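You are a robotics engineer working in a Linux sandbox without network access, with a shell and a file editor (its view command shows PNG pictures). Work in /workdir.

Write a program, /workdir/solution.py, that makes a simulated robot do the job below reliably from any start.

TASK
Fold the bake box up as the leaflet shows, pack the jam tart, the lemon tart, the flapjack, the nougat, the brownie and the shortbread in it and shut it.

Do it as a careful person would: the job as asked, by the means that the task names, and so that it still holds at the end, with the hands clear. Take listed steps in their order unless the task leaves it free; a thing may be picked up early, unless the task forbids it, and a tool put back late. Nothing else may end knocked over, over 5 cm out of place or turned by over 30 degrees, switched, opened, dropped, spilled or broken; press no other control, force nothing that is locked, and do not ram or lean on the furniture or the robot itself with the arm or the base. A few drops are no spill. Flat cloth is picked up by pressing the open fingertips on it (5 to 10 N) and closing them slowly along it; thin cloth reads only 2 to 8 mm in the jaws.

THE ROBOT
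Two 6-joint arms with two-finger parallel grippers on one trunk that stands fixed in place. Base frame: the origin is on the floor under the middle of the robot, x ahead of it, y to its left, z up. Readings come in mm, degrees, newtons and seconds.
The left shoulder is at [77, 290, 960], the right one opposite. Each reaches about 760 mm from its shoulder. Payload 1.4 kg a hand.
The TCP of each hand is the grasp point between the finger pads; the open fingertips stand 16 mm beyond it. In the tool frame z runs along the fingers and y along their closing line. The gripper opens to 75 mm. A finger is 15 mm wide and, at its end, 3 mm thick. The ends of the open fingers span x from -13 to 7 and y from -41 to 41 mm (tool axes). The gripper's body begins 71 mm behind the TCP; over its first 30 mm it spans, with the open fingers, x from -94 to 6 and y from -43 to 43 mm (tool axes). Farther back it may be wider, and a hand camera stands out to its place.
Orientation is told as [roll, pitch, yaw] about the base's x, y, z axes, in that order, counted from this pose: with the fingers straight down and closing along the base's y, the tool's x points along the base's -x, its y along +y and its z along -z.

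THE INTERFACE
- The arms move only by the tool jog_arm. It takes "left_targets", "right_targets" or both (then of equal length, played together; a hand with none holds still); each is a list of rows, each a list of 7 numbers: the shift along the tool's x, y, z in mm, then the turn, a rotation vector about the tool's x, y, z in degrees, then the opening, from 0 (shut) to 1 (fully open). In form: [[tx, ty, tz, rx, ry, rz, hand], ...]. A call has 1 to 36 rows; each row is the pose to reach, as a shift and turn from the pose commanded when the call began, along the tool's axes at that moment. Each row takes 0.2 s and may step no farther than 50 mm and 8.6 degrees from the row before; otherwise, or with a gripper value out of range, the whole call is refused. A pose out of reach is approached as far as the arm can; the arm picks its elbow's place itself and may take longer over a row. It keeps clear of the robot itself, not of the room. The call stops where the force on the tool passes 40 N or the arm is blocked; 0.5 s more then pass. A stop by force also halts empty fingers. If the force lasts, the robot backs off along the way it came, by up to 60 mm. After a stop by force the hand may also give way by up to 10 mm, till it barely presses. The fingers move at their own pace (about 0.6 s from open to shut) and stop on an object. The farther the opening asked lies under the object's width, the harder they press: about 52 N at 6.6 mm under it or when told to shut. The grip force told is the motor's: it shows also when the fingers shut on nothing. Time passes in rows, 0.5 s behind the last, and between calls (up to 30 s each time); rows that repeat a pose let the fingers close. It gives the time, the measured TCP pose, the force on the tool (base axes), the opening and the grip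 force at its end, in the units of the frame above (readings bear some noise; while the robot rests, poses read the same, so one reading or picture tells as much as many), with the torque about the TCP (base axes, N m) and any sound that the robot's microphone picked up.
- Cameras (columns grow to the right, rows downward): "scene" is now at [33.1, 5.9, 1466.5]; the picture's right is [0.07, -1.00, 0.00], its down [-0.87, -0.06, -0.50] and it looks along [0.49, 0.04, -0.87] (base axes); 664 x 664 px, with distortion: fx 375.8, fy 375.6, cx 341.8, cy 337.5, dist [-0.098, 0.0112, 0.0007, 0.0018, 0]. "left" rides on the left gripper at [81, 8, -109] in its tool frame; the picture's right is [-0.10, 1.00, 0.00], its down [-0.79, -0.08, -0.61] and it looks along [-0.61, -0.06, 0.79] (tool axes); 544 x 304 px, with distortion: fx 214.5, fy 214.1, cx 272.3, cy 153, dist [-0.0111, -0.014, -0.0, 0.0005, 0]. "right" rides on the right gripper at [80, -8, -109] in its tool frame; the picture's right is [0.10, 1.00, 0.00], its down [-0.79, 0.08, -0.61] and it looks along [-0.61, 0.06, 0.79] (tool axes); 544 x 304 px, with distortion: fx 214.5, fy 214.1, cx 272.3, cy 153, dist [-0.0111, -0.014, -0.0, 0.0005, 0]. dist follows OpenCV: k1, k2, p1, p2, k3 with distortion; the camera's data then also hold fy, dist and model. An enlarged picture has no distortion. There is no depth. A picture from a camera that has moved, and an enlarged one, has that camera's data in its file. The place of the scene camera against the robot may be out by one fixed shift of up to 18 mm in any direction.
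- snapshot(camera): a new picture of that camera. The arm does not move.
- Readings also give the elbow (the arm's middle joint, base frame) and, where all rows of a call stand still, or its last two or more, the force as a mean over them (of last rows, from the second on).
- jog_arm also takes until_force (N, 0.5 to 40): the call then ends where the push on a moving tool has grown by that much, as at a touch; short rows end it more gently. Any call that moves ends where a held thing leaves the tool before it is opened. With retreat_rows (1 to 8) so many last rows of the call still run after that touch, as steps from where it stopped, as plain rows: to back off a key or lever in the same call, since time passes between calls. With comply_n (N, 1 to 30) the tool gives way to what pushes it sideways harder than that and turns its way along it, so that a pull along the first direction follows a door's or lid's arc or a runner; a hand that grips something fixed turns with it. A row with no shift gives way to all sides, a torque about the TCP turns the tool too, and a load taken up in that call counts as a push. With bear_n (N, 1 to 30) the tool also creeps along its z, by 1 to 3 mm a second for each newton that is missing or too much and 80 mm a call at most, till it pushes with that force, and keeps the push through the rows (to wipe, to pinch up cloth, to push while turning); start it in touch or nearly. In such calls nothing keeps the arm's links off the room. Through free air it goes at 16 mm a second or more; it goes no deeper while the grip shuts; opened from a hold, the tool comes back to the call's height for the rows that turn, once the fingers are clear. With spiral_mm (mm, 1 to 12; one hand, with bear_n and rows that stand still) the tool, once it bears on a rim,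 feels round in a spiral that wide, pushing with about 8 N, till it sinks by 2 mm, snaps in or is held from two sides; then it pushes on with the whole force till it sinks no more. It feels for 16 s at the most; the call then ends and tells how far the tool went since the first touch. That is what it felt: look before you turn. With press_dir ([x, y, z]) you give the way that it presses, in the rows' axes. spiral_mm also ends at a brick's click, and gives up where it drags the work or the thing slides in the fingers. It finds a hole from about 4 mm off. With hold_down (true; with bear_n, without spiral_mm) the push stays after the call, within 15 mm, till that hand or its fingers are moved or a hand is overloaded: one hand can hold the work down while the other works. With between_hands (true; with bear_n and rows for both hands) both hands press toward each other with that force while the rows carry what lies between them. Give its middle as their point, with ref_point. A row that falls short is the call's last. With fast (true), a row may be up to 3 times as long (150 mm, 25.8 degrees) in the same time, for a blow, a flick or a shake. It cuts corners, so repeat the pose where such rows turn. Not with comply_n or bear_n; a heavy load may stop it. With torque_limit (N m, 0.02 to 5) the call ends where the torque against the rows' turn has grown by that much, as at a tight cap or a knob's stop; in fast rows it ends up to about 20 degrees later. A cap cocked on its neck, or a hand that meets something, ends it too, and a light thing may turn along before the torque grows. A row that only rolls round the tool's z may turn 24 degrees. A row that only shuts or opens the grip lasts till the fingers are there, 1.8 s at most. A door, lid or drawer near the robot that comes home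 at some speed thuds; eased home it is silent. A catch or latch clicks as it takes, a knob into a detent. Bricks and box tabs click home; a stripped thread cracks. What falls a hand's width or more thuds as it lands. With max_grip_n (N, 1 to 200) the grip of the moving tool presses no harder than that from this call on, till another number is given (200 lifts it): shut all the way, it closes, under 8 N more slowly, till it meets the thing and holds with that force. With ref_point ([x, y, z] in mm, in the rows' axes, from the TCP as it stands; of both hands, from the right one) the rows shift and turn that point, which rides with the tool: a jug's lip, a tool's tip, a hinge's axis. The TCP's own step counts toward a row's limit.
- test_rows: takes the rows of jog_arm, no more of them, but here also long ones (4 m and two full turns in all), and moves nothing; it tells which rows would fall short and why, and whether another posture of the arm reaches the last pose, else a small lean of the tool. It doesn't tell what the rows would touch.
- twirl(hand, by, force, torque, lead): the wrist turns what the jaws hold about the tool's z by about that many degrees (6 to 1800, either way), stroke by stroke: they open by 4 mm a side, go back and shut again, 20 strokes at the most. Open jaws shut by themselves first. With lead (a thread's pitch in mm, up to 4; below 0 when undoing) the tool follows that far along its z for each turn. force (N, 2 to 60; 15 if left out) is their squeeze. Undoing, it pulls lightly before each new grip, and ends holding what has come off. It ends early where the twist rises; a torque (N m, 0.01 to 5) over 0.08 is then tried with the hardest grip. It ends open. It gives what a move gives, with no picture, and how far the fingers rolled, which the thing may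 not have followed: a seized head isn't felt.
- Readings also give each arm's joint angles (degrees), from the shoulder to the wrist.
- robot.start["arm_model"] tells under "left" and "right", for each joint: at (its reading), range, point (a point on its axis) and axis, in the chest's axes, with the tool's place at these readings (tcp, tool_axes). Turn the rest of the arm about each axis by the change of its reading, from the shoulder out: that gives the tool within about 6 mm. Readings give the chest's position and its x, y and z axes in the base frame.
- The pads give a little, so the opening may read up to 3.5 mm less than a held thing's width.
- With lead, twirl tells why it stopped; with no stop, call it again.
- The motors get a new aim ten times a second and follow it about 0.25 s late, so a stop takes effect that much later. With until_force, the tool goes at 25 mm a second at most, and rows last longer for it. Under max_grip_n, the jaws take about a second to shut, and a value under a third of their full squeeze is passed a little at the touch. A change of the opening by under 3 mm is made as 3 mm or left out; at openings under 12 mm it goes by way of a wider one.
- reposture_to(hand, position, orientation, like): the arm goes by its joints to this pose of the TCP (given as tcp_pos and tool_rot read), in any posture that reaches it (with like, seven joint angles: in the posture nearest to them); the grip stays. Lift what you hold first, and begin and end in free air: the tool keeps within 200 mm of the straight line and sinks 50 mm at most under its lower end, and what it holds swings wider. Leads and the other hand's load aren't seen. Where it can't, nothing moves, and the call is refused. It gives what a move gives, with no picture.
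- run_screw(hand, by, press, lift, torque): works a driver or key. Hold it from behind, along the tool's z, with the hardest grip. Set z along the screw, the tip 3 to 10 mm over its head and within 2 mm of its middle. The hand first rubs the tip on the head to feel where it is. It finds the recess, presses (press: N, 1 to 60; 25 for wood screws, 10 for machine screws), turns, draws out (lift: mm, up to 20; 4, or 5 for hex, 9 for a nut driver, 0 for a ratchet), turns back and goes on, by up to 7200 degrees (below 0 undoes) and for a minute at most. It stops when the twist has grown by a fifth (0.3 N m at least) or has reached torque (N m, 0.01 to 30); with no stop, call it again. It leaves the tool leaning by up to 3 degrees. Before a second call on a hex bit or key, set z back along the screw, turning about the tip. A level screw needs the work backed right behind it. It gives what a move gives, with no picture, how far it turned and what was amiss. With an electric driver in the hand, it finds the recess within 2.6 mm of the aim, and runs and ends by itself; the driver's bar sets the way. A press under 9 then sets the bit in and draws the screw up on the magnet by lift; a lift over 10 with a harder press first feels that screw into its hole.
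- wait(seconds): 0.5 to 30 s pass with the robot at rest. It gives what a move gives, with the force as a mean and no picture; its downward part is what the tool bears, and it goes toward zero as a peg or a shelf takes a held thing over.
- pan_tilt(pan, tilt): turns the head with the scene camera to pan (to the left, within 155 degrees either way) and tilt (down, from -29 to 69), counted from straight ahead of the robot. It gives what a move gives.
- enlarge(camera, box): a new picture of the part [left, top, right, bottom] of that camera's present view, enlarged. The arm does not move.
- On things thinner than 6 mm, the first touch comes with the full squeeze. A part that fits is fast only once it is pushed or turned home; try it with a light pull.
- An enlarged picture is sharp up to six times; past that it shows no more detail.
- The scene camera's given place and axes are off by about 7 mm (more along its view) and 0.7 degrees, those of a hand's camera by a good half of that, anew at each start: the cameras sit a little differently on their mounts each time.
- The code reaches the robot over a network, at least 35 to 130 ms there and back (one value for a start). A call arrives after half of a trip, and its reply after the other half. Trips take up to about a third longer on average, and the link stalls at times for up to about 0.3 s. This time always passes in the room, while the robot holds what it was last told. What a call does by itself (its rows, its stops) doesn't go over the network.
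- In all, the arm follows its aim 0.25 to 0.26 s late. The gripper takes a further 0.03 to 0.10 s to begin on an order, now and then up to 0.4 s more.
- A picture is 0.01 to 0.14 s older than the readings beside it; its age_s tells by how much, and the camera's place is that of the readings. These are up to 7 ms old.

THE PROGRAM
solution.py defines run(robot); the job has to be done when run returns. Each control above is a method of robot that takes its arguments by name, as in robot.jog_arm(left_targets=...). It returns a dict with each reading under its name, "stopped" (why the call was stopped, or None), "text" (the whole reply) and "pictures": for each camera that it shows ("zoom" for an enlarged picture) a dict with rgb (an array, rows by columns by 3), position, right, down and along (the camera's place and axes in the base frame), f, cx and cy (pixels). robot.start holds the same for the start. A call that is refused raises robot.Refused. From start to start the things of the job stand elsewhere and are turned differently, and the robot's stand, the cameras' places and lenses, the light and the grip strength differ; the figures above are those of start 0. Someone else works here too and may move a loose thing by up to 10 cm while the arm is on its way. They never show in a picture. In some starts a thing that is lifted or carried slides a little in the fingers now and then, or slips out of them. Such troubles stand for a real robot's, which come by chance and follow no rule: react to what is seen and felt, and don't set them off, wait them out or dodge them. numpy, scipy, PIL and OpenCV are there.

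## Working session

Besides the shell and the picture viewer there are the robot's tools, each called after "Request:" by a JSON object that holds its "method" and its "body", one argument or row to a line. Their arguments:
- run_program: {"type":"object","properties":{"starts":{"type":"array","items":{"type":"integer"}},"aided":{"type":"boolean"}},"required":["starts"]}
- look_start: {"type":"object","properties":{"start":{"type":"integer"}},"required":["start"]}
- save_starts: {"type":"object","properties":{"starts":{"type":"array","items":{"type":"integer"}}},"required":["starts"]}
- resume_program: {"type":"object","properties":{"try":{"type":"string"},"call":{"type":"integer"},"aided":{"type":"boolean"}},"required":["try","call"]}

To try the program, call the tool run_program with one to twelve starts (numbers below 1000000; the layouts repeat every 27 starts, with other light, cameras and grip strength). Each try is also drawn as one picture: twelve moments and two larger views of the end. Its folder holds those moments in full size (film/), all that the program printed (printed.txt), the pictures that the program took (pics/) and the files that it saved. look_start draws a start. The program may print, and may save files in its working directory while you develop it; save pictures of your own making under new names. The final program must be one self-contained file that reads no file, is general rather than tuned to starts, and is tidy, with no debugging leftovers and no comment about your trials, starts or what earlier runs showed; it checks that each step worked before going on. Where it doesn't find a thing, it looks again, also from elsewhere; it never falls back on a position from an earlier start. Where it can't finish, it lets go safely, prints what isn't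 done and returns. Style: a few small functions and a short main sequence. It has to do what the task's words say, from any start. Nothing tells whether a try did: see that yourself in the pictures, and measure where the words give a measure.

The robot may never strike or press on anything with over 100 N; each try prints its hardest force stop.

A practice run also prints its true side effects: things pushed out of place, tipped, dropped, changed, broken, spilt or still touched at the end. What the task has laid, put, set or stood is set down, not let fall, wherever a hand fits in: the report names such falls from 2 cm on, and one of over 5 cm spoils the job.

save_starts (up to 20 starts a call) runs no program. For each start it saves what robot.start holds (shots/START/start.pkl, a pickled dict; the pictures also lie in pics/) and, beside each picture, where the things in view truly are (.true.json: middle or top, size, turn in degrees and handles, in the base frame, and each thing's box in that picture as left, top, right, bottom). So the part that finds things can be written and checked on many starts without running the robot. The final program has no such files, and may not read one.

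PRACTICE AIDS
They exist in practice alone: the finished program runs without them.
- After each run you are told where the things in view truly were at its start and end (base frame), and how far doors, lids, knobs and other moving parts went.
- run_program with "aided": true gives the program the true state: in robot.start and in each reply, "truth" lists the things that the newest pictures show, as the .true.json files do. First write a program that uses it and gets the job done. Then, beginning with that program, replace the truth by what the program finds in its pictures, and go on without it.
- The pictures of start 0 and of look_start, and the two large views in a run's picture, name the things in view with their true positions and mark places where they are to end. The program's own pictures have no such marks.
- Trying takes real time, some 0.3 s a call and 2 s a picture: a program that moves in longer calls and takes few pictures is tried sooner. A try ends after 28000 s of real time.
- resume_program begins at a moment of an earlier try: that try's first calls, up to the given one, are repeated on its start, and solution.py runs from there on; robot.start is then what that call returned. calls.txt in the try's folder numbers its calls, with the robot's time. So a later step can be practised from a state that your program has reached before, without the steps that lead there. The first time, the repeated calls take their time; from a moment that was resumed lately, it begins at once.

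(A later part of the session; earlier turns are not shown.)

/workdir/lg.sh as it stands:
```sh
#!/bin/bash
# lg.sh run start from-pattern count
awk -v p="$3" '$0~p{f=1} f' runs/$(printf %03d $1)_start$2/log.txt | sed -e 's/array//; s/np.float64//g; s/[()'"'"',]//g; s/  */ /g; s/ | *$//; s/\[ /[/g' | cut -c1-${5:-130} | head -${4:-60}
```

```bash
cd /workdir; cat src/d_plan.py
```

```text
class Jaws:
    """Poses of a hand that closes across a crease. Tilt raises the outer finger; lean and along suit the arm's reach."""

    def __init__(self, box, name, sign, lean, along):
        crease, self.out, _ = box.crease(name)
        self.sign, self.across = sign, np.cross(self.out, UP)
        self.foot = np.array([*crease[:2], TABLE]) + along * self.across
        self.level = turn(self.out, lean) @ np.column_stack([-sign * self.across, sign * self.out, -UP])
        self.sideways = self.across * (self.level[:, 2] @ self.across) / self.level[2, 2]

    def __call__(self, inward, height, tilt, gap, push=(0, 0), finger=-1, squeeze=0.0, share=0.0):
        """The inner (-1) or outer (1) fingertip lies so far inward of the crease and so high, and pushes (inward, down)."""
        pose = Pose(self.foot - inward * self.out + height * (UP + self.sideways), turn(self.across, tilt) @ self.level,
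                    gap - squeeze, -push[0] * self.out - push[1] * UP, TIP + finger * self.sign * gap / 2 * Y)
        pose.point = pose.point - finger * share * gap * self.out
        return pose


def jaw_styles(alongs, leans=(-20, -10, 0, 10, 20)):
    return {(sign, lean, along): 0.4 * abs(lean) + 0.04 * abs(along) for sign in (1, -1) for lean in leans for along in alongs}


def room_round(pose, balls):
    """How far the hand keeps from these balls, and its body from what may lie on the table."""
    hull = pose.hull()
    return min(clearance(np.c_[hull, np.full(len(hull), -1.5)], balls), hull[FINGER_SIDE == 0, 2].min() - TABLE - 22)


BULK = np.array([[-44, 0, -166, 60], [-44, 0, -86, 62], [88, 0, -118, 28], [-15, 0, -15, 35]])


class Work:
    """A hand's piece of work: its key poses in each style, the styles' costs, and the other hand's work that helps with it."""

    def __init__(self, box, keys, styles, touched, helper=None, hands=HANDS, berth=10):
        home = box.but(place=(0, 0, 0))
        walls, ways = home.balls(touched), [keys(home, *style) for style in styles]
        room = np.array([min(room_round(pose, walls) for pose in way) for way in ways])
        self.keys, self.styles, self.helper, self.hands = keys, list(styles), helper, hands
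        self.costs = np.array(list(styles.values())) + 2 * np.maximum(0, berth - room)
        self.p, self.R = np.array([[x.p for x in way] for way in ways]), np.array([[x.R for x in way] for way in ways])
        self.bulk = np.array([[[*(x.p + x.R @ ball[:3]), ball[3]] for x in way for ball in BULK] for way in ways])
        if helper:
            self.apart = np.array([[clearance(mine, theirs) for theirs in helper.bulk] for mine in self.bulk])

    def scores(self, hand, places):
        """How well the hand can work in each style with the box at each of the places, leaving room for the other hand."""
        Z = turn(UP, places[:, 2])[:, None, None]
        p = (Z @ self.p[..., None])[..., 0] + places[:, None, None] * [1, 1, 0]
        scores = np.minimum(leeway(hand, p, Z @ self.R).min(-1), 25) - self.costs
        if self.helper:
            pairs = np.minimum(self.helper.scores(other(hand), places)[:, None], (self.apart - 15) / 1.5 - self.helper.costs)
            scores = np.minimum(scores, pairs.max(2) + 4) + 0.01 * scores
        return scores


def pin_pose(box, spot, yaw, tilt):
    """Both fingertips press the box down at the spot (u, v)."""
    return Pose(box.at(*spot, CARD), aim(box.place[2] + yaw, tilt, 0), 70, -23 * UP)


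def pin_work(box, spots):
    """The ways to pin the box at one of the spots, each of which has its cost."""
    styles = {(spot, yaw, tilt): cost + 0.12 * abs(tilt) for spot, cost in spots.items() for yaw in range(0, 360, 30)
              for tilt in (0, 15, 30, 42, -20) if abs(spot[0]) + 35 * abs(np.sin(np.radians(yaw))) < 80}
    return Work(box, lambda *style: [pin_pose(*style)], styles, (), berth=16)


def best_plan(work, box, hand, scores):
    """The plan (score, hand, style, the other hand's style) for the best of the styles, with the arms clear of each other."""
    style, helper = work.styles[scores.argmax()], work.helper
    if not helper:
        return scores.max(), hand, style, None
    keys, helps, best = work.keys(box, *style), helper.scores(other(hand), box.place[None])[0], (-99, None)
    busy = arm_balls(hand, keys + [keys[1].shifted(90 * UP)])
    helps = np.minimum(helps, work.apart[scores.argmax()] / 1.5 - helper.costs)
    for i in np.argsort(-helps):
        if helps[i] <= max(best[0], -8):
            break
        room = clearance(arm_balls(other(hand), helper.keys(box, *helper.styles[i])), busy)
        best = max(best, (min(helps[i], room - 25 - helper.costs[i]), helper.styles[i]), key=lambda b: b[0])
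    return min(scores.max(), best[0] + 4), hand, style, best[1]


def plan_here(work, box):
    return max((best_plan(work, box, hand, work.scores(hand, box.place[None])[0]) for hand in work.hands), key=lambda p: p[0])


def grip_work(box, sides):
    """The ways to take one of these side walls between the fingers."""
    def keys(box, side, sign, lean):
        astride = Jaws(box, side, sign, lean, 0)(-2 - 0.35 * (90 - box.angles[side]), 22, 0, 38, finger=0)
        return [astride, astride.shifted(0 * UP, 0)]
    styles = {(side, sign, lean): 0.15 * abs(lean) for side in sides for sign in (1, -1) for lean in (-30, -15, 0, 15, 30)}
    return Work(box, keys, styles, sides)


def push_work(box):
    """The ways to push the flat blank straight at its centre of weight, with both fingertips on the table against an edge."""
    def keys(box, heading, roll, tilt):
        yaw = box.place[2] + heading
        ahead, R = polar(X, Y, yaw), aim(yaw, tilt, roll)
        corner = max(([-8, 0, 15.5], [5, 0, 15.5]), key=lambda point: R @ point @ (0.2 * ahead - UP))
        spot = box.at(*{0: (-138, 55), 90: (0, -175), 180: (138, 55), 270: (0, 305)}[heading])
        return [Pose(spot - away * ahead, R, 70, force * ahead - 5 * UP, np.array(corner)) for away, force in ((18, 0), (0, 2))]
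    styles = {(heading, roll, tilt): 0.1 * abs(tilt) for heading in range(0, 360, 90) for roll in (0, 180) for tilt in range(-36, 37, 12)}
    return Work(box, keys, styles, (), berth=0)


def slide_work(box):
    """The box is slid by a side wall, or pushed while none stands."""
    sides = [side for side in SIDES if box.angles[side] > 70]
    return grip_work(box, sides) if sides else push_work(box)


def room_at(box, table, places):
    """Above 0 at the places where the box lies on the table, clear of all else."""
    points = box.but(place=(0, 0, 0)).footprint()
    spots = (points @ turn(UP, -places[:, 2]))[..., :2] + places[:, None, :2]
    return table.free(spots, 15 if box.height() > 40 else 60, np.interp(points[:, 2] - TABLE, [3, 50], [23, -15])).min(1)


def slides(box, table):
    """The places that one or two straight slides lead to, cheapest first: (cost, place, (shift, hand, style) of the first slide)."""
    size, step, grips = np.array([17, 21, 37]), np.array([20, 20, 10]), slide_work(box)
    start = np.clip(np.rint((box.place - [250, 10, box.place[2] - 180]) / step), 0, size - 1)
    cells = np.array(list(np.ndindex(*size)))
    places = box.place + (cells - start) * step
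    room = room_at(box, table, places)
    holds = np.full((len(places), 2, len(grips.styles)), -99, 'f4')
    for part in np.array_split(np.nonzero(room > min(0, room_at(box, table, box.place[None])[0] - 4))[0], 20):
        holds[part] = np.stack([grips.scores(hand, places[part]) for hand in HANDS], 1)
    ends, pushed = np.nonzero((room > 0) & (holds.max((1, 2)) > 3))[0], grips.styles[0][0] not in SIDES

    def from_cell(cell):
        line = np.rint(np.linspace(cell, cells[ends], 9)).astype(int)
        worst = holds.reshape(*size, -1)[tuple(np.moveaxis(line, -1, 0))].min(0)
        shift = (cells[ends] - cell) * step
        if pushed:
            aheads = np.array([polar(X, Y, box.place[2] + heading) for heading, _, _ in grips.styles * 2])
            worst[np.linalg.norm(np.cross(shift[:, None] * [1, 1, 9], aheads), axis=2) > 0.2 * shift @ aheads.T] = -99
        cost = 1 + (0.03 if pushed else 0.012) * np.hypot(*shift[:, :2].T) + 0.02 * np.abs(shift[:, 2])
        return cost + np.interp(worst.max(1), [-4, 3, 14], [28, 11, 0], left=np.inf), worst.argmax(1)
    direct, grip = from_cell(start)
    costs, first = direct.copy(), np.arange(len(ends))
    for hub in np.random.default_rng(0).permutation(np.nonzero(direct < 12)[0])[:2400 // holds[0].size]:
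        total = direct[hub] + from_cell(cells[ends[hub]])[0]
        first[total < costs], costs = hub, np.minimum(costs, total)
    costs += 0.015 * np.hypot(*(places[ends, :2] - [380, 160]).T) + 0.03 * np.abs((places[ends, 2] + 195) % 360 - 180)
    hand, style = np.divmod(grip[first], len(grips.styles))
    return [(costs[i], places[ends[i]], (places[ends[first[i]]] - box.place, HANDS[hand[i]], grips.styles[style[i]]))
            for i in np.argsort(costs) if costs[i] < np.inf]


def plan_move(work, box, table):
    """The work's score at the best place that the box can be slid to, and the first slide on the way there."""
    options, tried, best = slides(box, table), [], (-999, -999, None)
    for batch in (options[i:i + 200] for i in range(0, len(options), 200)):
        costs, places = (np.array([option[k] for option in batch]) for k in (0, 1))
        if 25 - work.costs.min() - costs[0] < best[0] + 2:
            break
        for hand in work.hands:
            scores = work.scores(hand, places)
            hopes = scores.max(1) - costs
            for i in np.argsort(-hopes):
                if hopes[i] > max(best[0] + 1, -25) and not any(hand == h and np.abs(places[i] - p).sum() < 35 for h, p in tried):
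                    tried.append((hand, places[i]))
                    score = best_plan(work, box.but(place=places[i]), hand, scores[i])[0]
                    best = max(best, (score - costs[i], score, batch[i][2]), key=lambda b: b[0])
    return best[1:]
```

```bash
cd /workdir; cat src/h_job.py src/e_fold.py
```

```text
TRIES = 5


class Job:
    """The robot, what it knows of the box, the table and the pastries, and the hand that holds the box down."""

    def __init__(self, robot):
        self.robot, self.arms = robot, Arms(robot)
        self.cameras = Cameras(self.arms)
        self.box = self.table = self.held = None
        self.food, self.packed, self.creases_at_work, self.locked = {}, {}, (), []

    def survey(self):
        """Parks the arms and measures the box's place and its creases with all three cameras."""
        self.clear(*HANDS)
        for box, *spans in ((self.box,), (self.box, 132, 38), (self.box.but(place=(430, 150, 0)), 264, 180)):
            if spans:
                box = match([self.cameras.enlarged('scene', self.table.grid[self.table.top > 0])], box, SLACK[:9], (), *spans)[1]
            views = self.cameras.watch(box)
            seen, box = match(views, box, SLACK, self.creases_at_work, 36, 8)
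            if agreement(seen, box) > 0.65:
                doubted = [name for name in box.loose() if name not in self.locked and agreement(seen, box, [name]) < 0.45]
                seen, box = match_creases(seen, box, SLACK, doubted[:2])
                keep('survey', views, self.box, seen, box, [*self.creases_at_work, *doubted])
                self.box = box.but(dict.fromkeys(self.locked, 90))
                return
            keep('survey', views, self.box, seen, box, self.creases_at_work)
        raise Trouble('the box is not to be seen')

    def suppose(self, name, angle):
        """Tells the next survey at which angle a crease should be now."""
        self.box = self.box.but({name: self.box.angles[name] + angle - self.box.bend(name)})

    def expect(self, name, least):
        if self.box.bend(name) < least:
            raise Trouble(f'the {name} does not stay folded')

    def find_food(self, *names):
        """The spots of the pastries in sight. Where the head does not see the named ones, it looks farther, and then the hands do."""
        self.clear(*HANDS)
        packed = {name: np.r_[self.box.at(*slot), 0] for name, slot in self.packed.items()}
        near = np.vstack([level_grid(spot[:3], 125, 125) for spot in [*self.food.values(), self.box.at(0, 0)]])
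        for camera, grid in [('scene', near)] * bool(self.food) + [(camera, level_grid((450, 0, TABLE), 400, 200)) for camera in CAMERAS]:
            view = self.cameras.enlarged(camera, grid.reshape(-1, 3))
            found = find_food(view, self.table.on_top, self.food, packed)
            keep('food', view, found, self.food)
            if set(names) <= set(found):
                self.food |= found
                return found
        raise Trouble(f'the {names[0]} is not to be seen')

    def look_at_food(self, hand, name):
        """Finds a pastry anew from the hand above it, and gives the way from there to the camera."""
        view, was = balanced(self.cameras.whole(hand)), self.food[name]
        score, spot = fit_pastry(view, name, fit_pastry(view, name, was, 39)[1], 9)
        keep('food', view, {name: spot}, was)
        if score < -0.08 or np.abs(spot - was)[:2].max() > 36:
            raise Trouble(f'the {name} is not where it was')
        self.food = {n: there + (spot - was) * [1, 1, 0, 0] for n, there in self.food.items()} | {name: spot}
        return unit(view.eye - spot[:3] - 10 * UP)

    def hover(self, hand, pose):
        """Brings a hand to rest straight above the pose, clear of the box, and checks that the box is still there."""
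        self.arms.travel(hand, pose.shifted(max(20, TABLE + 68 - pose.point[2]) * UP), self.box.height() + 50)
        self.check_box()

    def check_box(self):
        view = self.cameras.enlarged('scene', self.box.footprint())
        keep('check', [view], self.box, agreement([view], self.box, reach=5))
        if support([view], self.box, reach=5).sum() < -25:
            raise Trouble('the box is not where it was')

    def hold(self, hand, style):
        pin = pin_pose(self.box, *style)
        self.hover(hand, pin)
        self.held = hand, pin
        self.arms.move(hand, [pin.shifted(height * UP) for height in (8, 4, 0, -3)] + [pin], 12)

    def clear(self, *hands):
        """Takes these hands off the box and out of the way; the one that holds it goes last."""
        holder, pin = self.held or (None, None)
        self.arms.park(*(hand for hand in hands if hand != holder))
        if holder in hands:
            self.held = None
            self.arms.move(holder, [pin.shifted(0 * UP), pin.shifted(30 * UP)], 12)
            self.arms.park(holder)

    def slide(self, shift, hand, style):
        """Slides and turns the box by so much (x, y, yaw)."""
        keys = slide_work(self.box).keys
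        way = [keys(self.box.but(place=on), *style) for on in np.linspace(self.box.place, self.box.place + shift, 12)]
        self.hover(hand, way[0][0])
        self.arms.move(hand, way[0][:1] * 3 + way[0][1:] * 6, 12, max_grip_n=15)
        if style[0] in SIDES and not 1 < self.arms.gap(hand) < 6:
            raise Trouble('the fingers do not close on the side wall')
        self.arms.move(hand, [poses[1] for poses in way + way[-1:]], 12)
        note('  slid', hand)
        self.box, last = self.box.but(place=self.box.place + shift), way[-1][0].shifted(0 * UP)
        self.arms.move(hand, [last] * 3 + [last.shifted(55 * UP)], 14)
        self.survey()

    def plan(self, work, *creases):
        """A good plan for the work on these creases. Where that needs it, the box is slid to a better place first."""
        self.clear(*HANDS)
        self.creases_at_work, plan = (), plan_here(work, self.box)
        for _ in range(4):
            score, move = plan_move(work, self.box, self.table) if plan[0] < 14 else (plan[0], None)
            if score < max(plan[0] + 4, -6):
                break
            note('plan %.0f -> %.0f %s' % (plan[0], score, move))
            self.slide(*move)
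            plan = plan_here(work, self.box)
        note('plan %.0f %s %s %s' % plan)
        if plan[0] < -6:
            raise Trouble('no hand reaches the box there')
        self.creases_at_work = creases
        return plan[1:]

    def stage(self, work, *creases):
        """Plans the work, and has the other hand pin the box where the work asks for that."""
        hand, style, pin = self.plan(work, *creases)
        if work.helper:
            self.hold(other(hand), pin)
        return hand, style

    def let_go(self):
        for hand in HANDS:
            self.arms.move(hand, [self.arms.pose(hand).shifted(0 * UP, min(75, self.arms.gap(hand) + 16))] * 3)
        self.clear(*HANDS)

    def do(self, step, *details):
        """Takes a step. After trouble the hands let go, the box is looked at afresh and the step is taken again."""
        for again in range(TRIES):
            try:
                if again:
                    self.let_go()
                    if self.box:
                        self.survey()
                note('== %s %s' % (step.__name__, details))
                return step(self, *details)
            except (Trouble, self.robot.Refused) as trouble:
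                reason = trouble
                note('TROUBLE %s' % trouble)
        raise Trouble(reason)


def get_ready(job):
    """Finds the blank, calibrates the arms and cameras on it, and maps the table."""
    job.arms.park(*HANDS)
    for pan, tilt in ((6, 62), (22, 56), (-10, 66)):
        job.robot.pan_tilt(pan=pan, tilt=tilt)
        seen, blank = match([job.cameras.whole('scene')], Box((430, 150, 0)), (20, 20, 5, 0, 0, 15, 0.7, 0.7, 0), (), 264, 180)
        if agreement(seen, blank) > 0.7:
            break
    else:
        raise Trouble('the blank is not to be seen')
    blank, errors = calibration(list(sightings(job.cameras, blank)), blank)
    for hand, (zero, mount) in errors.items():
        job.arms.zero[hand], job.cameras.mounts[hand] = zero, mount
        job.arms.move(hand, [PARKED[hand]])
    job.cameras.align(blank)
    job.box, job.table = blank, TableMap(job.cameras.parked['scene'], blank)
    job.find_food()


def easiest_first(job, work, names):
    names = list(names)
    while names:
        yield names.pop(np.argmax([plan_here(work(job.box, name), job.box)[0] for name in names]))


def steps(job):
    """The job's steps, in the leaflet's order."""
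    yield get_ready,
    for side in easiest_first(job, flap_work, SIDES):
        yield fold_flap, side, 85
    for ear in easiest_first(job, ear_work, EARS):
        yield fold_ear, ear
    yield fold_flap, 'wall top', 38
    yield raise_front,
    for side in SIDES:
        yield square_side, side
    yield lock_front,
    for wing in easiest_first(job, flap_work, WINGS):
        yield fold_flap, wing, 86
    yield fold_flap, 'lid flap', 45
    yield raise_back,
    for pastry in FOOD:
        yield pack, pastry
    yield shut,


def run(robot):
    job = Job(robot)
    for step, *details in steps(job):
        try:
            job.do(step, *details)
        except Trouble as trouble:
            print('Not done from this step on:', step.__name__.replace('_', ' '), *details[:1], f'({trouble})')
            with contextlib.suppress(Trouble, robot.Refused):
                job.let_go()
            return


PRESS = 25
FLAPS = {'left side': 47.2, 'right side': 47.2, 'wall top': 50.6, 'left lid wing': 38, 'right lid wing': 38, 'lid flap': 38}


def flap_work(box, name, failed=()):
    def keys(box, *style):
        jaws = Jaws(box, name, *style)
        return [jaws(20, CARD, -3, 75), jaws(60 if name in SIDES else 30, CARD, 38, 25)]
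    styles = jaw_styles((-30, 0, 30) if name in SIDES else (-16, 0, 16))
    return Work(box, keys, {style: cost + 4 * failed.count(style) for style, cost in styles.items()}, family(name))


def nip_stroke(arms, hand, jaws, depth, length, rest, top):
    """One fingertip pins the card down while the other nips the flap's edge, and the hand tilts to lift it."""
    span, height = polar(X, Y, rest)[:2] * length
    arms.move(hand, [jaws(depth, CARD, -2.5, span + depth, (0, PRESS), squeeze=13, share=0.3)] * 5, max_grip_n=12)
    if arms.gap(hand) < span + depth - 11:
        return
    inside = arms.gap(hand) - span

    def chord(tilt):
        run, rise = polar(X, Y, tilt)[:2] * inside
        return run + np.sqrt(max(length ** 2 - (rise + height) ** 2, 400))
    steps = [(-2.5, 0.2), (-2.5, 0.1), (-2, 0), (-1, 0), (0, 0), (1, 0), (2.5, 0)] if rest < 8 else [(-1, 0.1), (1, 0)]
    steps += [(tilt, 0) for tilt in np.r_[np.arange(4, top, 3.5), [top] * 12]]
    arms.move(hand, [jaws(depth, CARD, tilt, chord(tilt), (0, PRESS), squeeze=8, share=share) for tilt, share in steps])
    note('  stroke %.1f/%.1f chord %.1f' % (inside, depth, chord(top)), hand)
    arms.move(hand, [jaws(depth, CARD, top / 2, min(75, chord(top) + 10), (0, 14)), jaws(depth, CARD, 0, 75, (0, 7))], 12)


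def overfold(arms, hand, jaws, depth, length):
    """Shuts the jaws on a raised flap, folds it far past upright and presses it down, as the card springs back by almost half."""
    arms.move(hand, [jaws(depth, CARD, 0, gap, (0, 20)) for gap in np.r_[np.arange(72, depth + 4, -4), [depth + 4] * 2]], max_grip_n=10)
    if arms.gap(hand) > depth + 9:
        arms.move(hand, [jaws(depth, CARD, 0, 75, (0, 7))], 12)
        return False
    way = [jaws(depth, CARD, tilt, (depth * np.sin(np.radians(angle)) + 2) / np.cos(np.radians(angle - 90 - tilt)), (0, 22), share=0.3)
           for angle, tilt in [(88 + tilt, tilt) for tilt in range(4, 37, 4)] + [(angle, 36) for angle in range(128, 149, 4)]]
    radius = 0.62 * depth
    press = [jaws(*(radius * polar(-X, Y, angle) + 3 * Y)[:2], tilt, way[-1].gap, (0, load), finger=1)
             for angle, tilt, load in ((144, 28, 17), (149, 15, 34), (141, 33, 5))]
    firm = bool(radius > 0.6 * length)
    arms.move(hand, way, max_grip_n=20)
    note('  tilted', hand)
    arms.move(hand, press[:2] if firm else way[-1:], max_grip_n=20)
    arms.wait(5 if firm else 1)
    note('  over %.1f %s' % (way[-1].gap, arms.reply[hand + '_force']), hand)
    arms.move(hand, press[2:] * firm + [jaws(depth, CARD, 30, depth + 8, (0, 6)), jaws(depth, CARD, 15, 72, (0, 4)), jaws(depth, 8, 0, 75)], 14)
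    return True


def land(job, hand, jaws, depth, gap=75):
    """Sets the inner fingertip down on the card, with the outer one beyond the flap's edge."""
    job.hover(hand, jaws(depth, 40, -2.5, gap))
    job.arms.move(hand, [jaws(depth, height, -2.5, gap) for height in (40, 22, 9, 4, -1, -1)]
                  + [jaws(depth, CARD, -2.5, gap, (0, 22), share=0.3)] * 2, 12)


def fold_flap(job, name, wanted):
    """Folds a flap with one hand until it rests at the wanted angle."""
    length, locked, presses, failed = FLAPS[name], 36 if wanted > 60 else 90, 0, []
    for _ in range(12):
        if job.box.bend(name) >= wanted - 2 * max(0, presses - 2):
            return
        hand, style = job.stage(flap_work(job.box, name, failed), name)
        rest, jaws = job.box.bend(name), Jaws(job.box, name, *style)
        depth = min(68 - length * np.cos(np.radians(rest)), 30 if rest < locked or name == 'wall top' else 1.27 * length)
        land(job, hand, jaws, depth)
        if rest < locked:
            nip_stroke(job.arms, hand, jaws, depth, length, rest, 26 if rest < 8 else 36)
            job.suppose(name, rest + 15)
        elif overfold(job.arms, hand, jaws, depth, length):
            job.suppose(name, 80)
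            presses += 1
        else:
            locked = min(rest + 4, 55)
        job.survey()
        failed += [style] * bool(job.box.bend(name) < rest + 3)
    raise Trouble(f'the {name} does not stay up')


def ear_pose(box, name, angle, face, spin, toward, tilt):
    """The rear one of two fingers astride an ear touches it at this angle. The fingers' straight edge, which turns along
    by the share spin, and their lean are told as angles of the ear."""
    def heading(a):
        return np.degrees(np.arctan2(*polar(out, inward, a)[1::-1]))
    crease, out, inward = box.crease(name)
    along = np.cross(out, inward)
    crease = crease + along * (TABLE + 14 - crease[2]) / along[2]
    edge = face + spin * np.clip(angle, 0, 70)
    R = aim(heading(toward), tilt, heading(edge) + 180 - heading(toward))
    rear = np.sign(R[:, 1] @ polar(out, inward, edge + (90 if face > 45 else -90)))
    finger = (HAND[FINGER_SIDE == rear] - TIP) @ R.T
    ray, push = polar(out, inward, angle), polar(out, inward, angle + 90)
    push = unit(push * [1, 1, 0])
    low, high = (np.max(finger[finger[:, 2] < height] @ push) for height in (8, 40))
    tip = crease + 42 * ray - (high + CARD / 2) * push
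    pose = Pose([*tip[:2], TABLE + 13 + 34 * max(0, rear * R[2, 1])], R, 34, push * np.clip(angle / 100, 0, 1.3), TIP + 17 * rear * Y)
    pose.overhang, pose.clear = high - low, pose.shifted(-19 * push)
    return pose


def ear_work(box, name, failed=()):
    """Pushed high up, an ear tips its side over and jams on the floor, so the fingertip has to lead."""
    def keys(box, *style):
        return [ear_pose(box, name, min(box.angles[name], 0), *style).clear, ear_pose(box, name, 70, *style), ear_pose(box, name, 148, *style)]
    turns = [(180, 0), (180, 0.6), (150, 0), (120, 0), (90, 0.5), (0, 1), (20, 1)]
    walls, leans = box.balls(), [(0, 0)] + list(itertools.product(range(0, 360, 30), (12, 24, 36)))
    styles = {style: 0.2 * ear_pose(box, name, 148, *style).overhang + 2 * style[1] + 0.02 * abs(style[2] - 180) + 0.15 * style[3] + 5 * failed.count(style)
              for style in (a + b for a in turns for b in leans)
              if max(ear_pose(box, name, angle, *style).overhang for angle in (5, 30, 55)) < 2 and room_round(keys(box, *style)[0].shifted(25 * UP), walls) > 7}
    pins = {(u, v): abs(v) / 90 for v in (0, 100, -115, 160, 215) for u in (-40, 40)}
    return Work(box, keys, styles, [name], pin_work(box, pins))


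def fold_ear(job, name):
    """Sweeps an ear round until it rests square to its side."""
    failed, wanted = [], 83 if 'back' in name else 76
    for again, peak in enumerate((152, 160, 166, 166)):
        if job.box.angles[name] > wanted - again:
            return
        hand, style = job.stage(ear_work(job.box, name, failed), name)
        way = [ear_pose(job.box, name, angle, *style) for angle in np.linspace(job.box.angles[name], peak, 14)]
        job.hover(hand, way[0].clear)
        job.arms.move(hand, [way[0].clear, way[0].clear] + way[:-1], 14)
        job.arms.follow(hand, way[-2:] + [copy.copy(way[-1])], 2)
        job.arms.wait(6)
        note('  swept')
        back = [ear_pose(job.box, name, angle, *style).shifted(0 * UP) for angle in np.linspace(peak, 65, 7)]
        job.arms.move(hand, back + [back[-1].shifted(55 * UP)], 14)
        job.suppose(name, 70)
        job.survey()
        failed += [style] * bool(job.box.angles[name] < 69 or again)
    job.expect(name, 74)


def scoop_pose(jaws, gap):
    """The outer fingertip slides in under the raised inner wall, so that the jaws shut right at the front wall's end."""
    return jaws(-47.2 - 0.78 * gap, 0, -0.2 * gap, gap, (0, 7), finger=1)


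def carry_pose(jaws, wall, gap, force=0):
    """The upright jaws hold the wall top, and the front wall stands at this angle."""
    tip = CARD * Y + 47.2 * polar(-X, Y, wall)
    return jaws(*tip[:2], 0, gap, force * polar(-Y, X, wall)[:2], finger=0)


def carry_work(box):
    """The pin is near the crease, or the base would come up with the wall."""
    def keys(box, *style):
        jaws = Jaws(box, 'front wall', *style)
        return [scoop_pose(jaws, 70)] + [carry_pose(jaws, wall, 8) for wall in (0, 85)]
    pins = pin_work(box, {(u, v): (v + 25) / 10 for v in (-25, -5, 15) for u in (0, -35, 35)})
    return Work(box, keys, jaw_styles((-50, -20, 0, 20, 50), range(-30, 31, 10)), family('front wall') + EARS[::2], pins)


def raise_front(job):
    """Pinches the wall top upright, which breaks its crease, and carries the front wall up by it."""
    arms = job.arms
    hand, style = job.stage(carry_work(job.box), 'front wall', 'wall top')
    jaws = Jaws(job.box, 'front wall', *style)
    way = [scoop_pose(jaws, gap) for gap in [70, *range(70, 9, -4), 0, 0, 0, 0]]
    job.hover(hand, way[0])
    arms.move(hand, [way[0].shifted(height * UP) for height in (30, 4)] + way, 12, max_grip_n=60)
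    arms.wait(3)
    note('  pinched', hand)
    if not 1 < arms.gap(hand) < 6:
        raise Trouble('the wall top is not in the fingers')
    arms.follow(hand, [carry_pose(jaws, wall, 0, min(4, wall / 4)) for wall in [*np.linspace(8, 88, 10), 88]], 4)
    arms.wait(3)
    note('  carried', hand)
    back = [carry_pose(jaws, wall, gap, force) for wall, gap, force in ((80, 0, 3), (68, 0, 1.5), (55, 0, 0), (50, 44, 0), (50, 44, 0))]
    arms.move(hand, back + [back[-1].shifted(60 * UP + 15 * jaws.out)], 12)
    job.suppose('front wall', 40)
    job.suppose('wall top', 32)
    job.survey()
    job.expect('front wall', 28)


def roll_pose(jaws, wall, fold, force=(0, 0), play=7):
    """The inner fingertip is on the inner wall, which is folded so far from the front wall. The outer one has this play."""
    links = (47.2, wall), (6.7, wall + min(fold, 95)), (26, wall + fold), (CARD / 2, wall + fold - 90)
    tip = CARD / 2 * Y + sum(length * polar(-X, Y, angle) for length, angle in links)
    chord = tip - 26 * polar(-X, Y, wall) + (CARD / 2 + play) * X
    return jaws(*tip[:2], -min(np.degrees(np.arctan2(chord[1], chord[0])), 50), np.linalg.norm(chord), force)


def roll_way(box, jaws):
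    """The front wall is stood up first. Only then is the inner wall rolled down, or it would push the ears away."""
    rest, fold = box.angles['front wall'], min(box.bend('wall top'), 120)
    way = [roll_pose(jaws, rest - 10, fold - 12)]
    for wall, bend, force in np.linspace((rest, fold, 0), (88, max(fold, 50), 4), 6):
        way.append(roll_pose(jaws, wall, bend, force * polar(-Y, X, wall + 30)[:2]))
    for bend in np.linspace(bend, 142, 10)[1:]:
        way.append(roll_pose(jaws, 90, bend, (np.interp(bend, [100, 142], [3.5, -2]), np.interp(bend, [50, 80, 110], [2, 5, 12]))))
    return way


def roll_work(box):
    def keys(box, *style):
        jaws = Jaws(box, 'front wall', *style)
        return [*roll_way(box, jaws)[::5], jaws(8, 20, 3, 10)]
    pins = {(u, v): abs(v - 100) / 40 for v in (100, 45, 160) for u in (0, -40, 40)}
    return Work(box, keys, jaw_styles((-16, 0, 16)), family('front wall') + EARS[::2], pin_work(box, pins))


def roll_front(job):
    """Rolls the inner wall down over the ears, squeezes its tabs along the floor and drags them down into their slots."""
    arms = job.arms
    hand, style = job.stage(roll_work(job.box), 'front wall', 'wall top')
    jaws = Jaws(job.box, 'front wall', *style)
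    way = roll_way(job.box, jaws)
    job.hover(hand, way[0].shifted(10 * UP + 15 * jaws.out))
    arms.follow(hand, way, 8, tries=3)
    note('  rolled', hand)
    way = [roll_pose(jaws, 90, fold, (1, force), play) for fold, force, play in np.linspace((142, 13, 3), (160, 5, -1), 8)]
    for _ in range(3):
        way += [jaws(-CARD / 2, 26, tilt, 9.5, (1, 2), finger=1, squeeze=8) for tilt in (4, 0, -4, -8, -11, -11, -11, -8, -5, -2, 0, 0)]
        arms.move(hand, way, max_grip_n=60)
        note('  squeezed %.1f' % (arms.pose(hand).point[2] - TABLE), hand)
        way, height, down = [], arms.pose(hand).point[2] - TABLE, 7.3 < arms.gap(hand) < 11
        drag = [jaws(-CARD / 2, height - 4, tilt, 9.5, (1, 14), finger=1, squeeze=8) for tilt in (0, 3, 6, 9)]
        drag = drag[:1] + [pose for pose in drag if reach(hand, [pose]) > -3]
        arms.move(hand, drag + drag[-1:] * 3, max_grip_n=16)
        note('  dragged %.1f' % (arms.pose(hand).point[2] - TABLE), hand)
        if arms.clicks >= 2:
            break
    loose = jaws(3.2, 24, 0, 30 if down else 72, finger=0)
    arms.move(hand, [loose] * 4 + [loose.shifted(55 * UP)], 12)
    note('  loose', hand)
    if not down:
        raise Trouble('the inner wall does not go down')
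    job.box = job.box.but(dict.fromkeys(family('front wall'), 90))


def press_tabs(job):
    """Presses on the wall top with both fingertips, harder and harder, until the tabs click into their slots."""
    def keys(box, yaw, tilt, inward=5.5, force=0):
        return [Pose(box.at(0, inward - 76.5, 50), aim(box.place[2] + yaw, tilt, 0), 40, -force * UP)]
    arms, styles = job.arms, {(yaw, tilt): 0.6 * abs(tilt) for yaw in (90, 270) for tilt in range(-15, 16, 5)}
    job.survey()
    hand, style = job.stage(Work(job.box, keys, styles, PANELS), 'front wall', 'wall top')
    job.hover(hand, *keys(job.box, *style))
    for inward in (5.5, 9.5, 1.5):
        top, = keys(job.box, *style, inward)
        arms.follow(hand, [top.shifted(14 * UP), top.shifted(7 * UP)], 2)
        for force in (2, 9, 16, 23, 29):
            arms.move(hand, keys(job.box, *style, inward, force) * 3, 10)
            note('  press %s %s' % (force, np.round((arms.pose(hand).point - top.point) @ job.box.frame('base')[0], 1)))
            if arms.clicks >= 2 or arms.pose(hand).point[2] < TABLE + 40:
                break
        arms.move(hand, [top, top.shifted(20 * UP)], 10)
        if arms.clicks >= 2:
            return
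    raise Trouble('the tabs do not click home')


def lock_front(job):
    """Locks the front wall round the ears, and with them the sides."""
    for part in (roll_front, press_tabs):
        if job.arms.clicks < 2:
            part(job)
    job.locked, job.creases_at_work = family('front wall') + SIDES + EARS[::2], ()
    job.box = job.box.but(dict.fromkeys(job.locked, 90))
    job.survey()


def square_side(job, name):
    """Pinches a side wall upright: where it leans out, its ear stands too high for the inner wall to pass."""
    hand, style = job.stage(grip_work(job.box, [name]), name)
    jaws = Jaws(job.box, *style, 0)
    way = [jaws(-5, 72, 0, 38, finger=0), jaws(-2, 22, 0, 38, finger=0)] + [jaws(1.5, 22, 4, 0, finger=0)] * 12
    job.hover(hand, way[1])
    job.arms.move(hand, way, 14, max_grip_n=12)
    note('  squared', hand)
    if not 1.2 < job.arms.gap(hand) < 6:
        raise Trouble(f'the {name} is not in the fingers')
    job.arms.move(hand, [jaws(1, 22, 2, 10, finger=0), way[1], way[1], way[0]], 14)
    job.survey()
```

```bash
cd /workdir; cat mkfinal.py mk.sh; cat dev.py; cat my/dry.py my/rl.py
```

```text
import re
L=[l for l in open('/workdir/core.py').read().split('\n') if not re.match(r'\s*(note|keep|zoom)\(',l)]
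open('/workdir/final.py','w').write('\n'.join(L))
#!/bin/bash
cd /workdir; cat src/[a-y]_*.py > core.py
import os; os.environ['OMP_NUM_THREADS']=os.environ['OPENBLAS_NUM_THREADS']='1'
import core
from core import *
import pickle,glob,time,traceback
cv2.setNumThreads(1)
np.set_printoptions(precision=1, suppress=True, linewidth=200)
def truth(r): return {t['name']: t for t in r.get('truth', [])}
def tangles(r): return {n[9:]: t['now'] for n, t in truth(r).items() if 'now' in t}
SHORT={n:''.join(w[0] for w in n.split()).upper() for n in PANELS}; SHORT['lid']='LID'
class D: job=None; last={}; place=None; n=0; angles={}; true=None; food={}; log=None; calls=0; help=False; off=None; trace=None; step=0; texts=set()
def out(*a): print(*a,file=D.log,flush=True)
def note(tag,h=None):
    A=D.job.arms; an=D.angles
    ch=' '.join('%s %.0f'%(SHORT[n],a) for n,a in an.items() if abs(a-D.last.get(n,0))>1.5)
    D.last.update({n:a for n,a in an.items() if abs(a-D.last.get(n,0))>1.5})
    pl=''
    if D.true is not None and (D.place is None or np.abs(D.true-D.place).max()>2.5): D.place=D.true; pl=str(D.true.round().astype(int))
    out('%3.0f #%d'%(A.reply['time_s'],D.calls)+(time.strftime(' %H:%M') if tag[:2] in('==','EN') else ''),tag,'|',ch,pl,'' if h is None else 'g %.1f f %.0f'%(A.gap(h),A.reply[h+'_finger_force']))
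    if tag.startswith('==') and D.job.box: save_state(tag)
def save_state(tag):
    j=D.job; c=j.cameras
    if not os.path.exists('fixed.state'): pickle.dump(dict(zero=j.arms.zero,mounts=c.mounts,trims=c.trims,parked={k:slim(v) for k,v in c.parked.items()},table=j.table),open('fixed.state','wb'))
    pickle.dump(dict(tag=tag,time=j.arms.reply['time_s'],clicks=j.arms.clicks,off=D.off,job={k:v for k,v in vars(j).items() if k not in('robot','arms','cameras','table')}),open('%04d_%.1f.state'%(D.calls,j.arms.reply['time_s']),'wb'))
def slim(x):
    if isinstance(x,list): return [slim(y) for y in x]
    if not isinstance(x,View): return x
    return dict(picture=dict(x.picture),eye=x.eye,axes=x.axes,mask=np.packbits(np.isnan(x.white)),tool=(x.in_tool.eye,x.in_tool.axes) if hasattr(x,'in_tool') else None)
def fat(x):
    if isinstance(x,list): return [fat(y) for y in x]
    if isinstance(x,Box): return Box(x.place,x.angles)
    if not (isinstance(x,dict) and 'picture' in x): return x
    v=View(x['picture']); v.eye,v.axes=x['eye'],x['axes']; v.white[np.unpackbits(x['mask'])[:v.white.size].reshape(v.white.shape)>0]=np.nan
    if x['tool']: v.in_tool=copy.copy(v); v.in_tool.eye,v.in_tool.axes=x['tool']
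    return v
def load(f):
    d=pickle.load(open(f,'rb')); d['args']=[fat(x) for x in d['args']]; return d
def keep(kind,*args):
    A=D.job.arms
    if kind=='check' and args[2]>.7: return
    pickle.dump(dict(args=[slim(x) for x in args],true=D.true,angles=dict(D.angles),food=dict(D.food),locked=list(D.job.locked),work=D.job.creases_at_work),open('%03d_%s.pkl'%(D.n,kind),'wb'))
    if kind in('align','survey'):
        views,_,seen,box,names=args; true=Box(box.place,D.angles); e=box.place-(0 if D.true is None else D.true[:3])
        if kind=='align' and D.true is not None: D.off=args[1].place-D.true[:3]
        bad=[n for n in PANELS if D.angles and abs(box.bend(n)-true.bend(n))>7 and n not in D.job.locked]
        note('  %s%d %.2f %s %s'%(kind[0],D.n,agreement(seen,box),(e-(0 if D.off is None else D.off)).round().astype(int),' '.join('%s%s=%.0f'%('!'*(n in bad),SHORT[n],box.angles[n]) for n in PANELS if n in names or n in bad)))
    if kind=='check': note('  check%d %.2f'%(D.n,args[2]))
    if kind=='food':
        note('  food%d '%D.n+' '.join('%s%s'%(n[:2],np.r_[s[:2]-D.food[n][:2]-(0 if D.off is None else D.off[:2]),0 if 'tart' in n else (s[3]-D.food[n][3]+90)%180-90].round().astype(int) if n in D.food else s.astype(int)) for n,s in args[1].items() if n not in D.job.packed))
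    D.n+=1
core.note=note; core.keep=keep
plain_survey=Job.survey
def survey(self):
    if not (D.help and D.angles): return plain_survey(self)
    try: plain_survey(self)
    except Trouble as t:
        if 'seen' not in str(t): raise
    true=Box(D.true[:3]+D.off,D.angles)
    bad=[n for n in PANELS if abs(self.box.angles[n]-true.angles[n])>7 and n not in self.locked]
    self.box=self.box.but({n:true.angles[n] for n in bad},true.place if np.abs((self.box.place-true.place+180)%360-180).max()>8 else None)
Job.survey=survey
def hear(r,name='',kw={}):
    D.angles.update(tangles(r)); t=truth(r); b=t.get('bake box')
    if b: D.true=np.array([*b['centre'][:2],b['yaw'],b['tilt']])
    D.food.update({n:np.array([*x['centre'],x['yaw']]) for n,x in t.items() if n in FOOD})
    pickle.dump((D.calls,name,{k:v for k,v in r.items() if k.split('_')[0] in('left','right','time','stopped')},tangles(r),D.true,{n:D.food[n] for n in t if n in FOOD}),D.trace); D.trace.flush()
    for l in r.get('text','').split('\n'):
        k=re.sub(r'[-\d.,\[\] ]+','',l)
        if any(w in l for w in ('sound','hear','click','thud')): out('   ',l[:150])
        elif k not in D.texts and 'row' in l: D.texts.add(k); out('   TEXT',l[:250])
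    return r
def listen(robot):
    for name in ('jog_arm','snapshot','wait','enlarge','reposture_to','pan_tilt'):
        def wrapped(f=getattr(robot,name),name=name,**kw):
            D.calls+=1; return hear(f(**kw),name,kw)
        setattr(robot,name,wrapped)
def begin(robot):
    D.log=open('log.txt','w'); D.trace=open('trace.bin','wb'); listen(robot); hear(robot.start); D.t0=robot.start.get('time_s')
    if 'left_tcp_pos' not in robot.start: robot.start=robot.wait(seconds=.5)
    job=D.job=Job(robot); core.zoom=zoom
    return job
def restore(job,f):
    s=pickle.load(open(f,'rb')); x=pickle.load(open(os.path.dirname(f)+'/fixed.state','rb')); c=job.cameras
    job.arms.zero,c.mounts,c.trims,c.parked,job.table=x['zero'],x['mounts'],x['trims'],{k:fat(v) for k,v in x['parked'].items()},x['table']
    vars(job).update(s['job']); job.box=fat(job.box); job.arms.clicks=s['clicks']; D.off=s['off']; job.arms.lose_track(); out('restored',f,s['tag'])
def zoom(job,tag='',cameras=('scene',)):
    for c in cameras: job.cameras.enlarged(c,np.vstack([job.box.at(u,v,h) for u in(-130,130) for v in(-140,140) for h in(0,150)]))
    note('  '+tag)
def guarded(f,*a):
    try: f(*a)
    except Exception: out(traceback.format_exc()); print('CRASH',traceback.format_exc().split(chr(10))[-2])
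    note('END cpu %.0f %s'%(time.process_time(),{SHORT[n]:round(a) for n,a in D.angles.items()}))
def run(robot,help=False,steps=None):
    job=begin(robot); core.Job=lambda r:job; D.help=help
    if steps: core.steps=steps
    guarded(core.run,robot)
def resume(robot,runs,first=None,help=True,steps=None):
    """finds the saved state with this time and pose and goes on from its step"""
    job=begin(robot); core.Job=lambda r:job; D.help=help
    fs=[f for r in runs for f in glob.glob('/workdir/runs/%03d_*/*_*.state'%r) if abs(float(f.split('_')[-1][:-6])-D.t0)<25]
    def far(f):
        s=pickle.load(open(f,'rb')); return abs(s['time']-D.t0)+(0 if D.true is None else np.abs(s['job']['box'].place-s['off']-D.true[:3]).sum())
    f=min(fs,key=far); restore(job,f); tag=first or pickle.load(open(f,'rb'))['tag']; out(time.ctime()); plain=core.steps
    core.steps=steps or (lambda job: itertools.dropwhile(lambda s: not tag.startswith('== %s %s'%(s[0].__name__,str(tuple(s[1:2]))[:-2])),plain(job)))
    guarded(core.run,robot); out(time.ctime())
def stop(job): pass
import os; os.environ['OMP_NUM_THREADS']=os.environ['OPENBLAS_NUM_THREADS']='1'
from t8 import *
import core,sys
from multiprocessing import Pool
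cv2.setNumThreads(1)
import dev
def table(s):
    f='/workdir/my/tab%d.pkl'%s
    if not os.path.exists(f):
        v=start(s); v.blank_out(BOARD); T=layout(s); b=Box((*T['bake box']['centre'][:2],T['bake box']['yaw'])); M=TableMap(v,b); g=M.grid
        P=np.array([T[n]['centre'] for n in FOOD]); c=P.mean(0); ax=np.linalg.svd((P-c)[:,:2])[2]; q=(g-c)[...,:2]@ax.T
        col=v.colours(g); wood=(col[...,0]>150)&(col[...,0]>col[...,2]*1.2)&np.isfinite(v.sample(v.project(g)))
        rows=np.nonzero(opened(wood,9)[:,60:300].sum(1)>25)[0]; front=g[rows.min(),0,0]
        far=max(b.footprint()[:,0].max()+35,640)
        M.top=depth_in((g[...,0]>front)&(g[...,1]>-480)&(g[...,1]<720)); M.things=depth_in((np.abs(q)<[120,85]).all(-1)|((g[...,0]>far)&(g[...,1]>-50)&(g[...,1]<400)))
        M.front=front; pickle.dump(M,open(f,'wb'))
    return pickle.load(open(f,'rb'))
def one(s):
    log=[]; core.note=lambda t,h=None: log.append(t); core.keep=core.zoom=lambda *a:0
    T=layout(s)
    class Rb:
        class Refused(Exception): pass
    class FA(Arms):
        def __init__(a):
            a.P=dict(PARKED); a.zero={h:np.zeros(6) for h in HANDS}; a.usual_zero=dict(a.zero); a.unsure=set(); a.laden=False; a.told={h:(0,0,75) for h in HANDS}; a.t=0; a.trail=dict(a.zero)
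            a.reply={h+k:2 for h in HANDS for k in('_force','_finger_force')}; a.low=99; a.room=999; a.fake=None
        def read(a,h): return a.P[h].p,a.P[h].R
        def pose(a,h): return a.P[h].shifted(0*UP)
        def gap(a,h): return a.fake or a.P[h].gap
        def wait(a,t): a.t+=t
        def move(a,h,way,step=30,**k):
            a.t+=.6+.2*len(in_steps([(x.p,x.R,x.gap) for x in [a.P[h]]+way],step))
            w=min(way,key=lambda x:reach(h,[x]))
            if reach(h,[w])<a.low:
                q,m=inverse(h,w.p,w.R); a.why=('board' if m>reach(h,[w])+1e-6 else 'j%d=%.0f'%((jj:=np.minimum(q-LIMITS[0],LIMITS[1]-q).argmin()),q[jj]))+'z%.0f'%(w.p[2]-TABLE)+h[0]+'g%.0f'%w.gap
            a.low=min(a.low,reach(h,way)); idle=arm_balls(other(h),[a.P[other(h)]]); a.room=min(a.room,clearance(arm_balls(h,way[::3]),idle))
            a.clicks+=2*(way[-1].gap==40 and way[-1].force[2]<-15)
            if k.get('max_grip_n')==200 and a.fake and a.fake>12 and way[-1].gap%1==.5: a.fake=way[-1].gap-3.5
            a.P[h]=way[-1]; a.told[h]=(0,0,way[-1].gap)
    job=Job.__new__(Job); job.robot=Rb; job.arms=A=FA(); job.held=None; job.table=table(s); job.box=Box((*T['bake box']['centre'][:2],T['bake box']['yaw']))
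    job.food={n:np.array([*T[n]['centre'][:2],TRAY,T[n]['yaw']]) for n in FOOD}; inb=set()
    cnt={}; A.clicks=0
    def survey():
        job.clear(*HANDS)
        if job.creases_at_work==('wall top','inner wall'): job.box=job.box.but({'inner wall':20}); return
        for n in job.creases_at_work[:1]:
            if n=='front wall' and job.box.angles[n]>80: return
            pass
            cnt[n]=cnt.get(n,0)+1
            if cnt[n]==2 or n in EARS or n=='front wall' and cnt[n]==1: job.box=job.box.but({n:{'wall top':50,'front wall':50,'lid flap':58,'back wall':90}.get(n,87)})
    job.survey=survey; job.look_at_food=job.check_box=lambda *a:UP; job.packed={}
    def ff(n=None):
        job.clear(*HANDS)
        for m in inb: job.food[m]=np.r_[job.box.at(*FOOD[m].slot),0]
        return job.food if n else {}
    job.find_food=ff
    row=[]; t0=time.time(); slides=0
    for step,*d in steps(job):
        if step is get_ready: continue
        log.clear(); A.low=99; A.room=999; A.fake={lock_front:9,pack:30,raise_front:2.5,square_side:2.5,raise_back:2.5}.get(step)
        sl=Job.slide
        def slide(*a):
            f,A.fake=A.fake,2.5; sl(job,*a); A.fake=f
        job.slide=slide
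        tag=''.join(w[0] for w in d[0].split()).upper() if d else step.__name__
        try: step(job,*d); err=''
        except Trouble as e: err=' !!'+str(e)
        if step is pack: inb.add(d[0])
        n=sum('->' in l for l in log); slides+=n; pl=[l for l in log if l.startswith('plan') and '->' not in l]; sc=float(pl[-1].split()[1]) if pl else -99
        if VERB: print(tag,[l for l in log if l.startswith('p')],job.box.place,'low %.0f room %.0f'%(A.low,A.room),err)
        if sc<8 or A.low<-5 or A.room<10 or err: row.append('%s%s(%.0f%s%s)%s'%(tag,'>'*n,sc,' l%.0f %s'%(A.low,A.why) if A.low<-5 else '',' r%.0f'%A.room if A.room<10 else '',err))
        if err: row.append(str(job.box.place)); break
    return '%d f%d %ds cpu%d sl%d %s'%(s,job.table.front,A.t,time.time()-t0,slides,' '.join(row))
S=[int(a) for a in sys.argv[1:]] or range(27); VERB=len(S)==1
if __name__=='__main__':
    for r in (map(one,S) if VERB else Pool(2).imap(one,S)): print(r,flush=True)
import sys; sys.path.insert(0,'/workdir')
from dev import *
def trace(run,s):
    f=open('/workdir/runs/%03d_start%d/trace.bin'%(run,s),'rb'); an={}; rd={}
    while not os.path.exists('/workdir/runs/%03d_start%d/fixed.state'%(run,s)): run-=1
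    zero=pickle.load(open('/workdir/runs/%03d_start%d/fixed.state'%(run,s),'rb'))['zero']
    off=pickle.load(open(sorted(glob.glob('/workdir/runs/%03d_start%d/0*.state'%(run,s)))[0],'rb'))['off']
    while True:
        try: n,name,r,a,true,food=pickle.load(f)
        except EOFError: return
        an.update(a); rd.update(r); A=Arms.__new__(Arms); A.reply=rd; A.zero=zero
        yield n,name,A,Box(true[:3]+off,an),true,food
def tips(A,h,box,name='front wall'):
    p=A.pose(h); J=Jaws(box,name,1,0,0); t=sorted([((J.foot-p.finger(k))@J.out,p.finger(k)[2]-TABLE) for k in(1,-1)])
    return np.array(t).ravel(), np.degrees(np.arcsin(p.R[:,2]@-J.out))
if __name__=='__main__':
    run,s,a,b=map(int,sys.argv[1:5]); h=sys.argv[5]; step=int(sys.argv[6]) if len(sys.argv)>6 else 1
    for n,name,A,box,true,food in trace(run,s):
        if a<=n<=b and name=='jog_arm' and (n%step==0 or A.reply['stopped']):
            t,tilt=tips(A,h,box)
            print(n,'o %.0f,%.0f i %.0f,%.0f'%tuple(t),'t%.0f f%.0f'%(tilt,A.reply[h+'_finger_force']),'|',*('%.0f'%box.angles[k] for k in('front wall','wall top','inner wall')),*([np.round(A.reply[h+'_force'])] if len(sys.argv)>7 else []),'S'*bool(A.reply['stopped']))
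```

```bash
cd /workdir; ./lg.sh 086 221 'plan|==|TROUBLE|STOP' 200 170 | awk '!/STOP/ || ++n<8' | head -90
```

```text
./lg.sh: line 3: printf: 086: invalid octal number
awk: fatal: cannot open file `runs/000_start221/log.txt' for reading: No such file or directory
```

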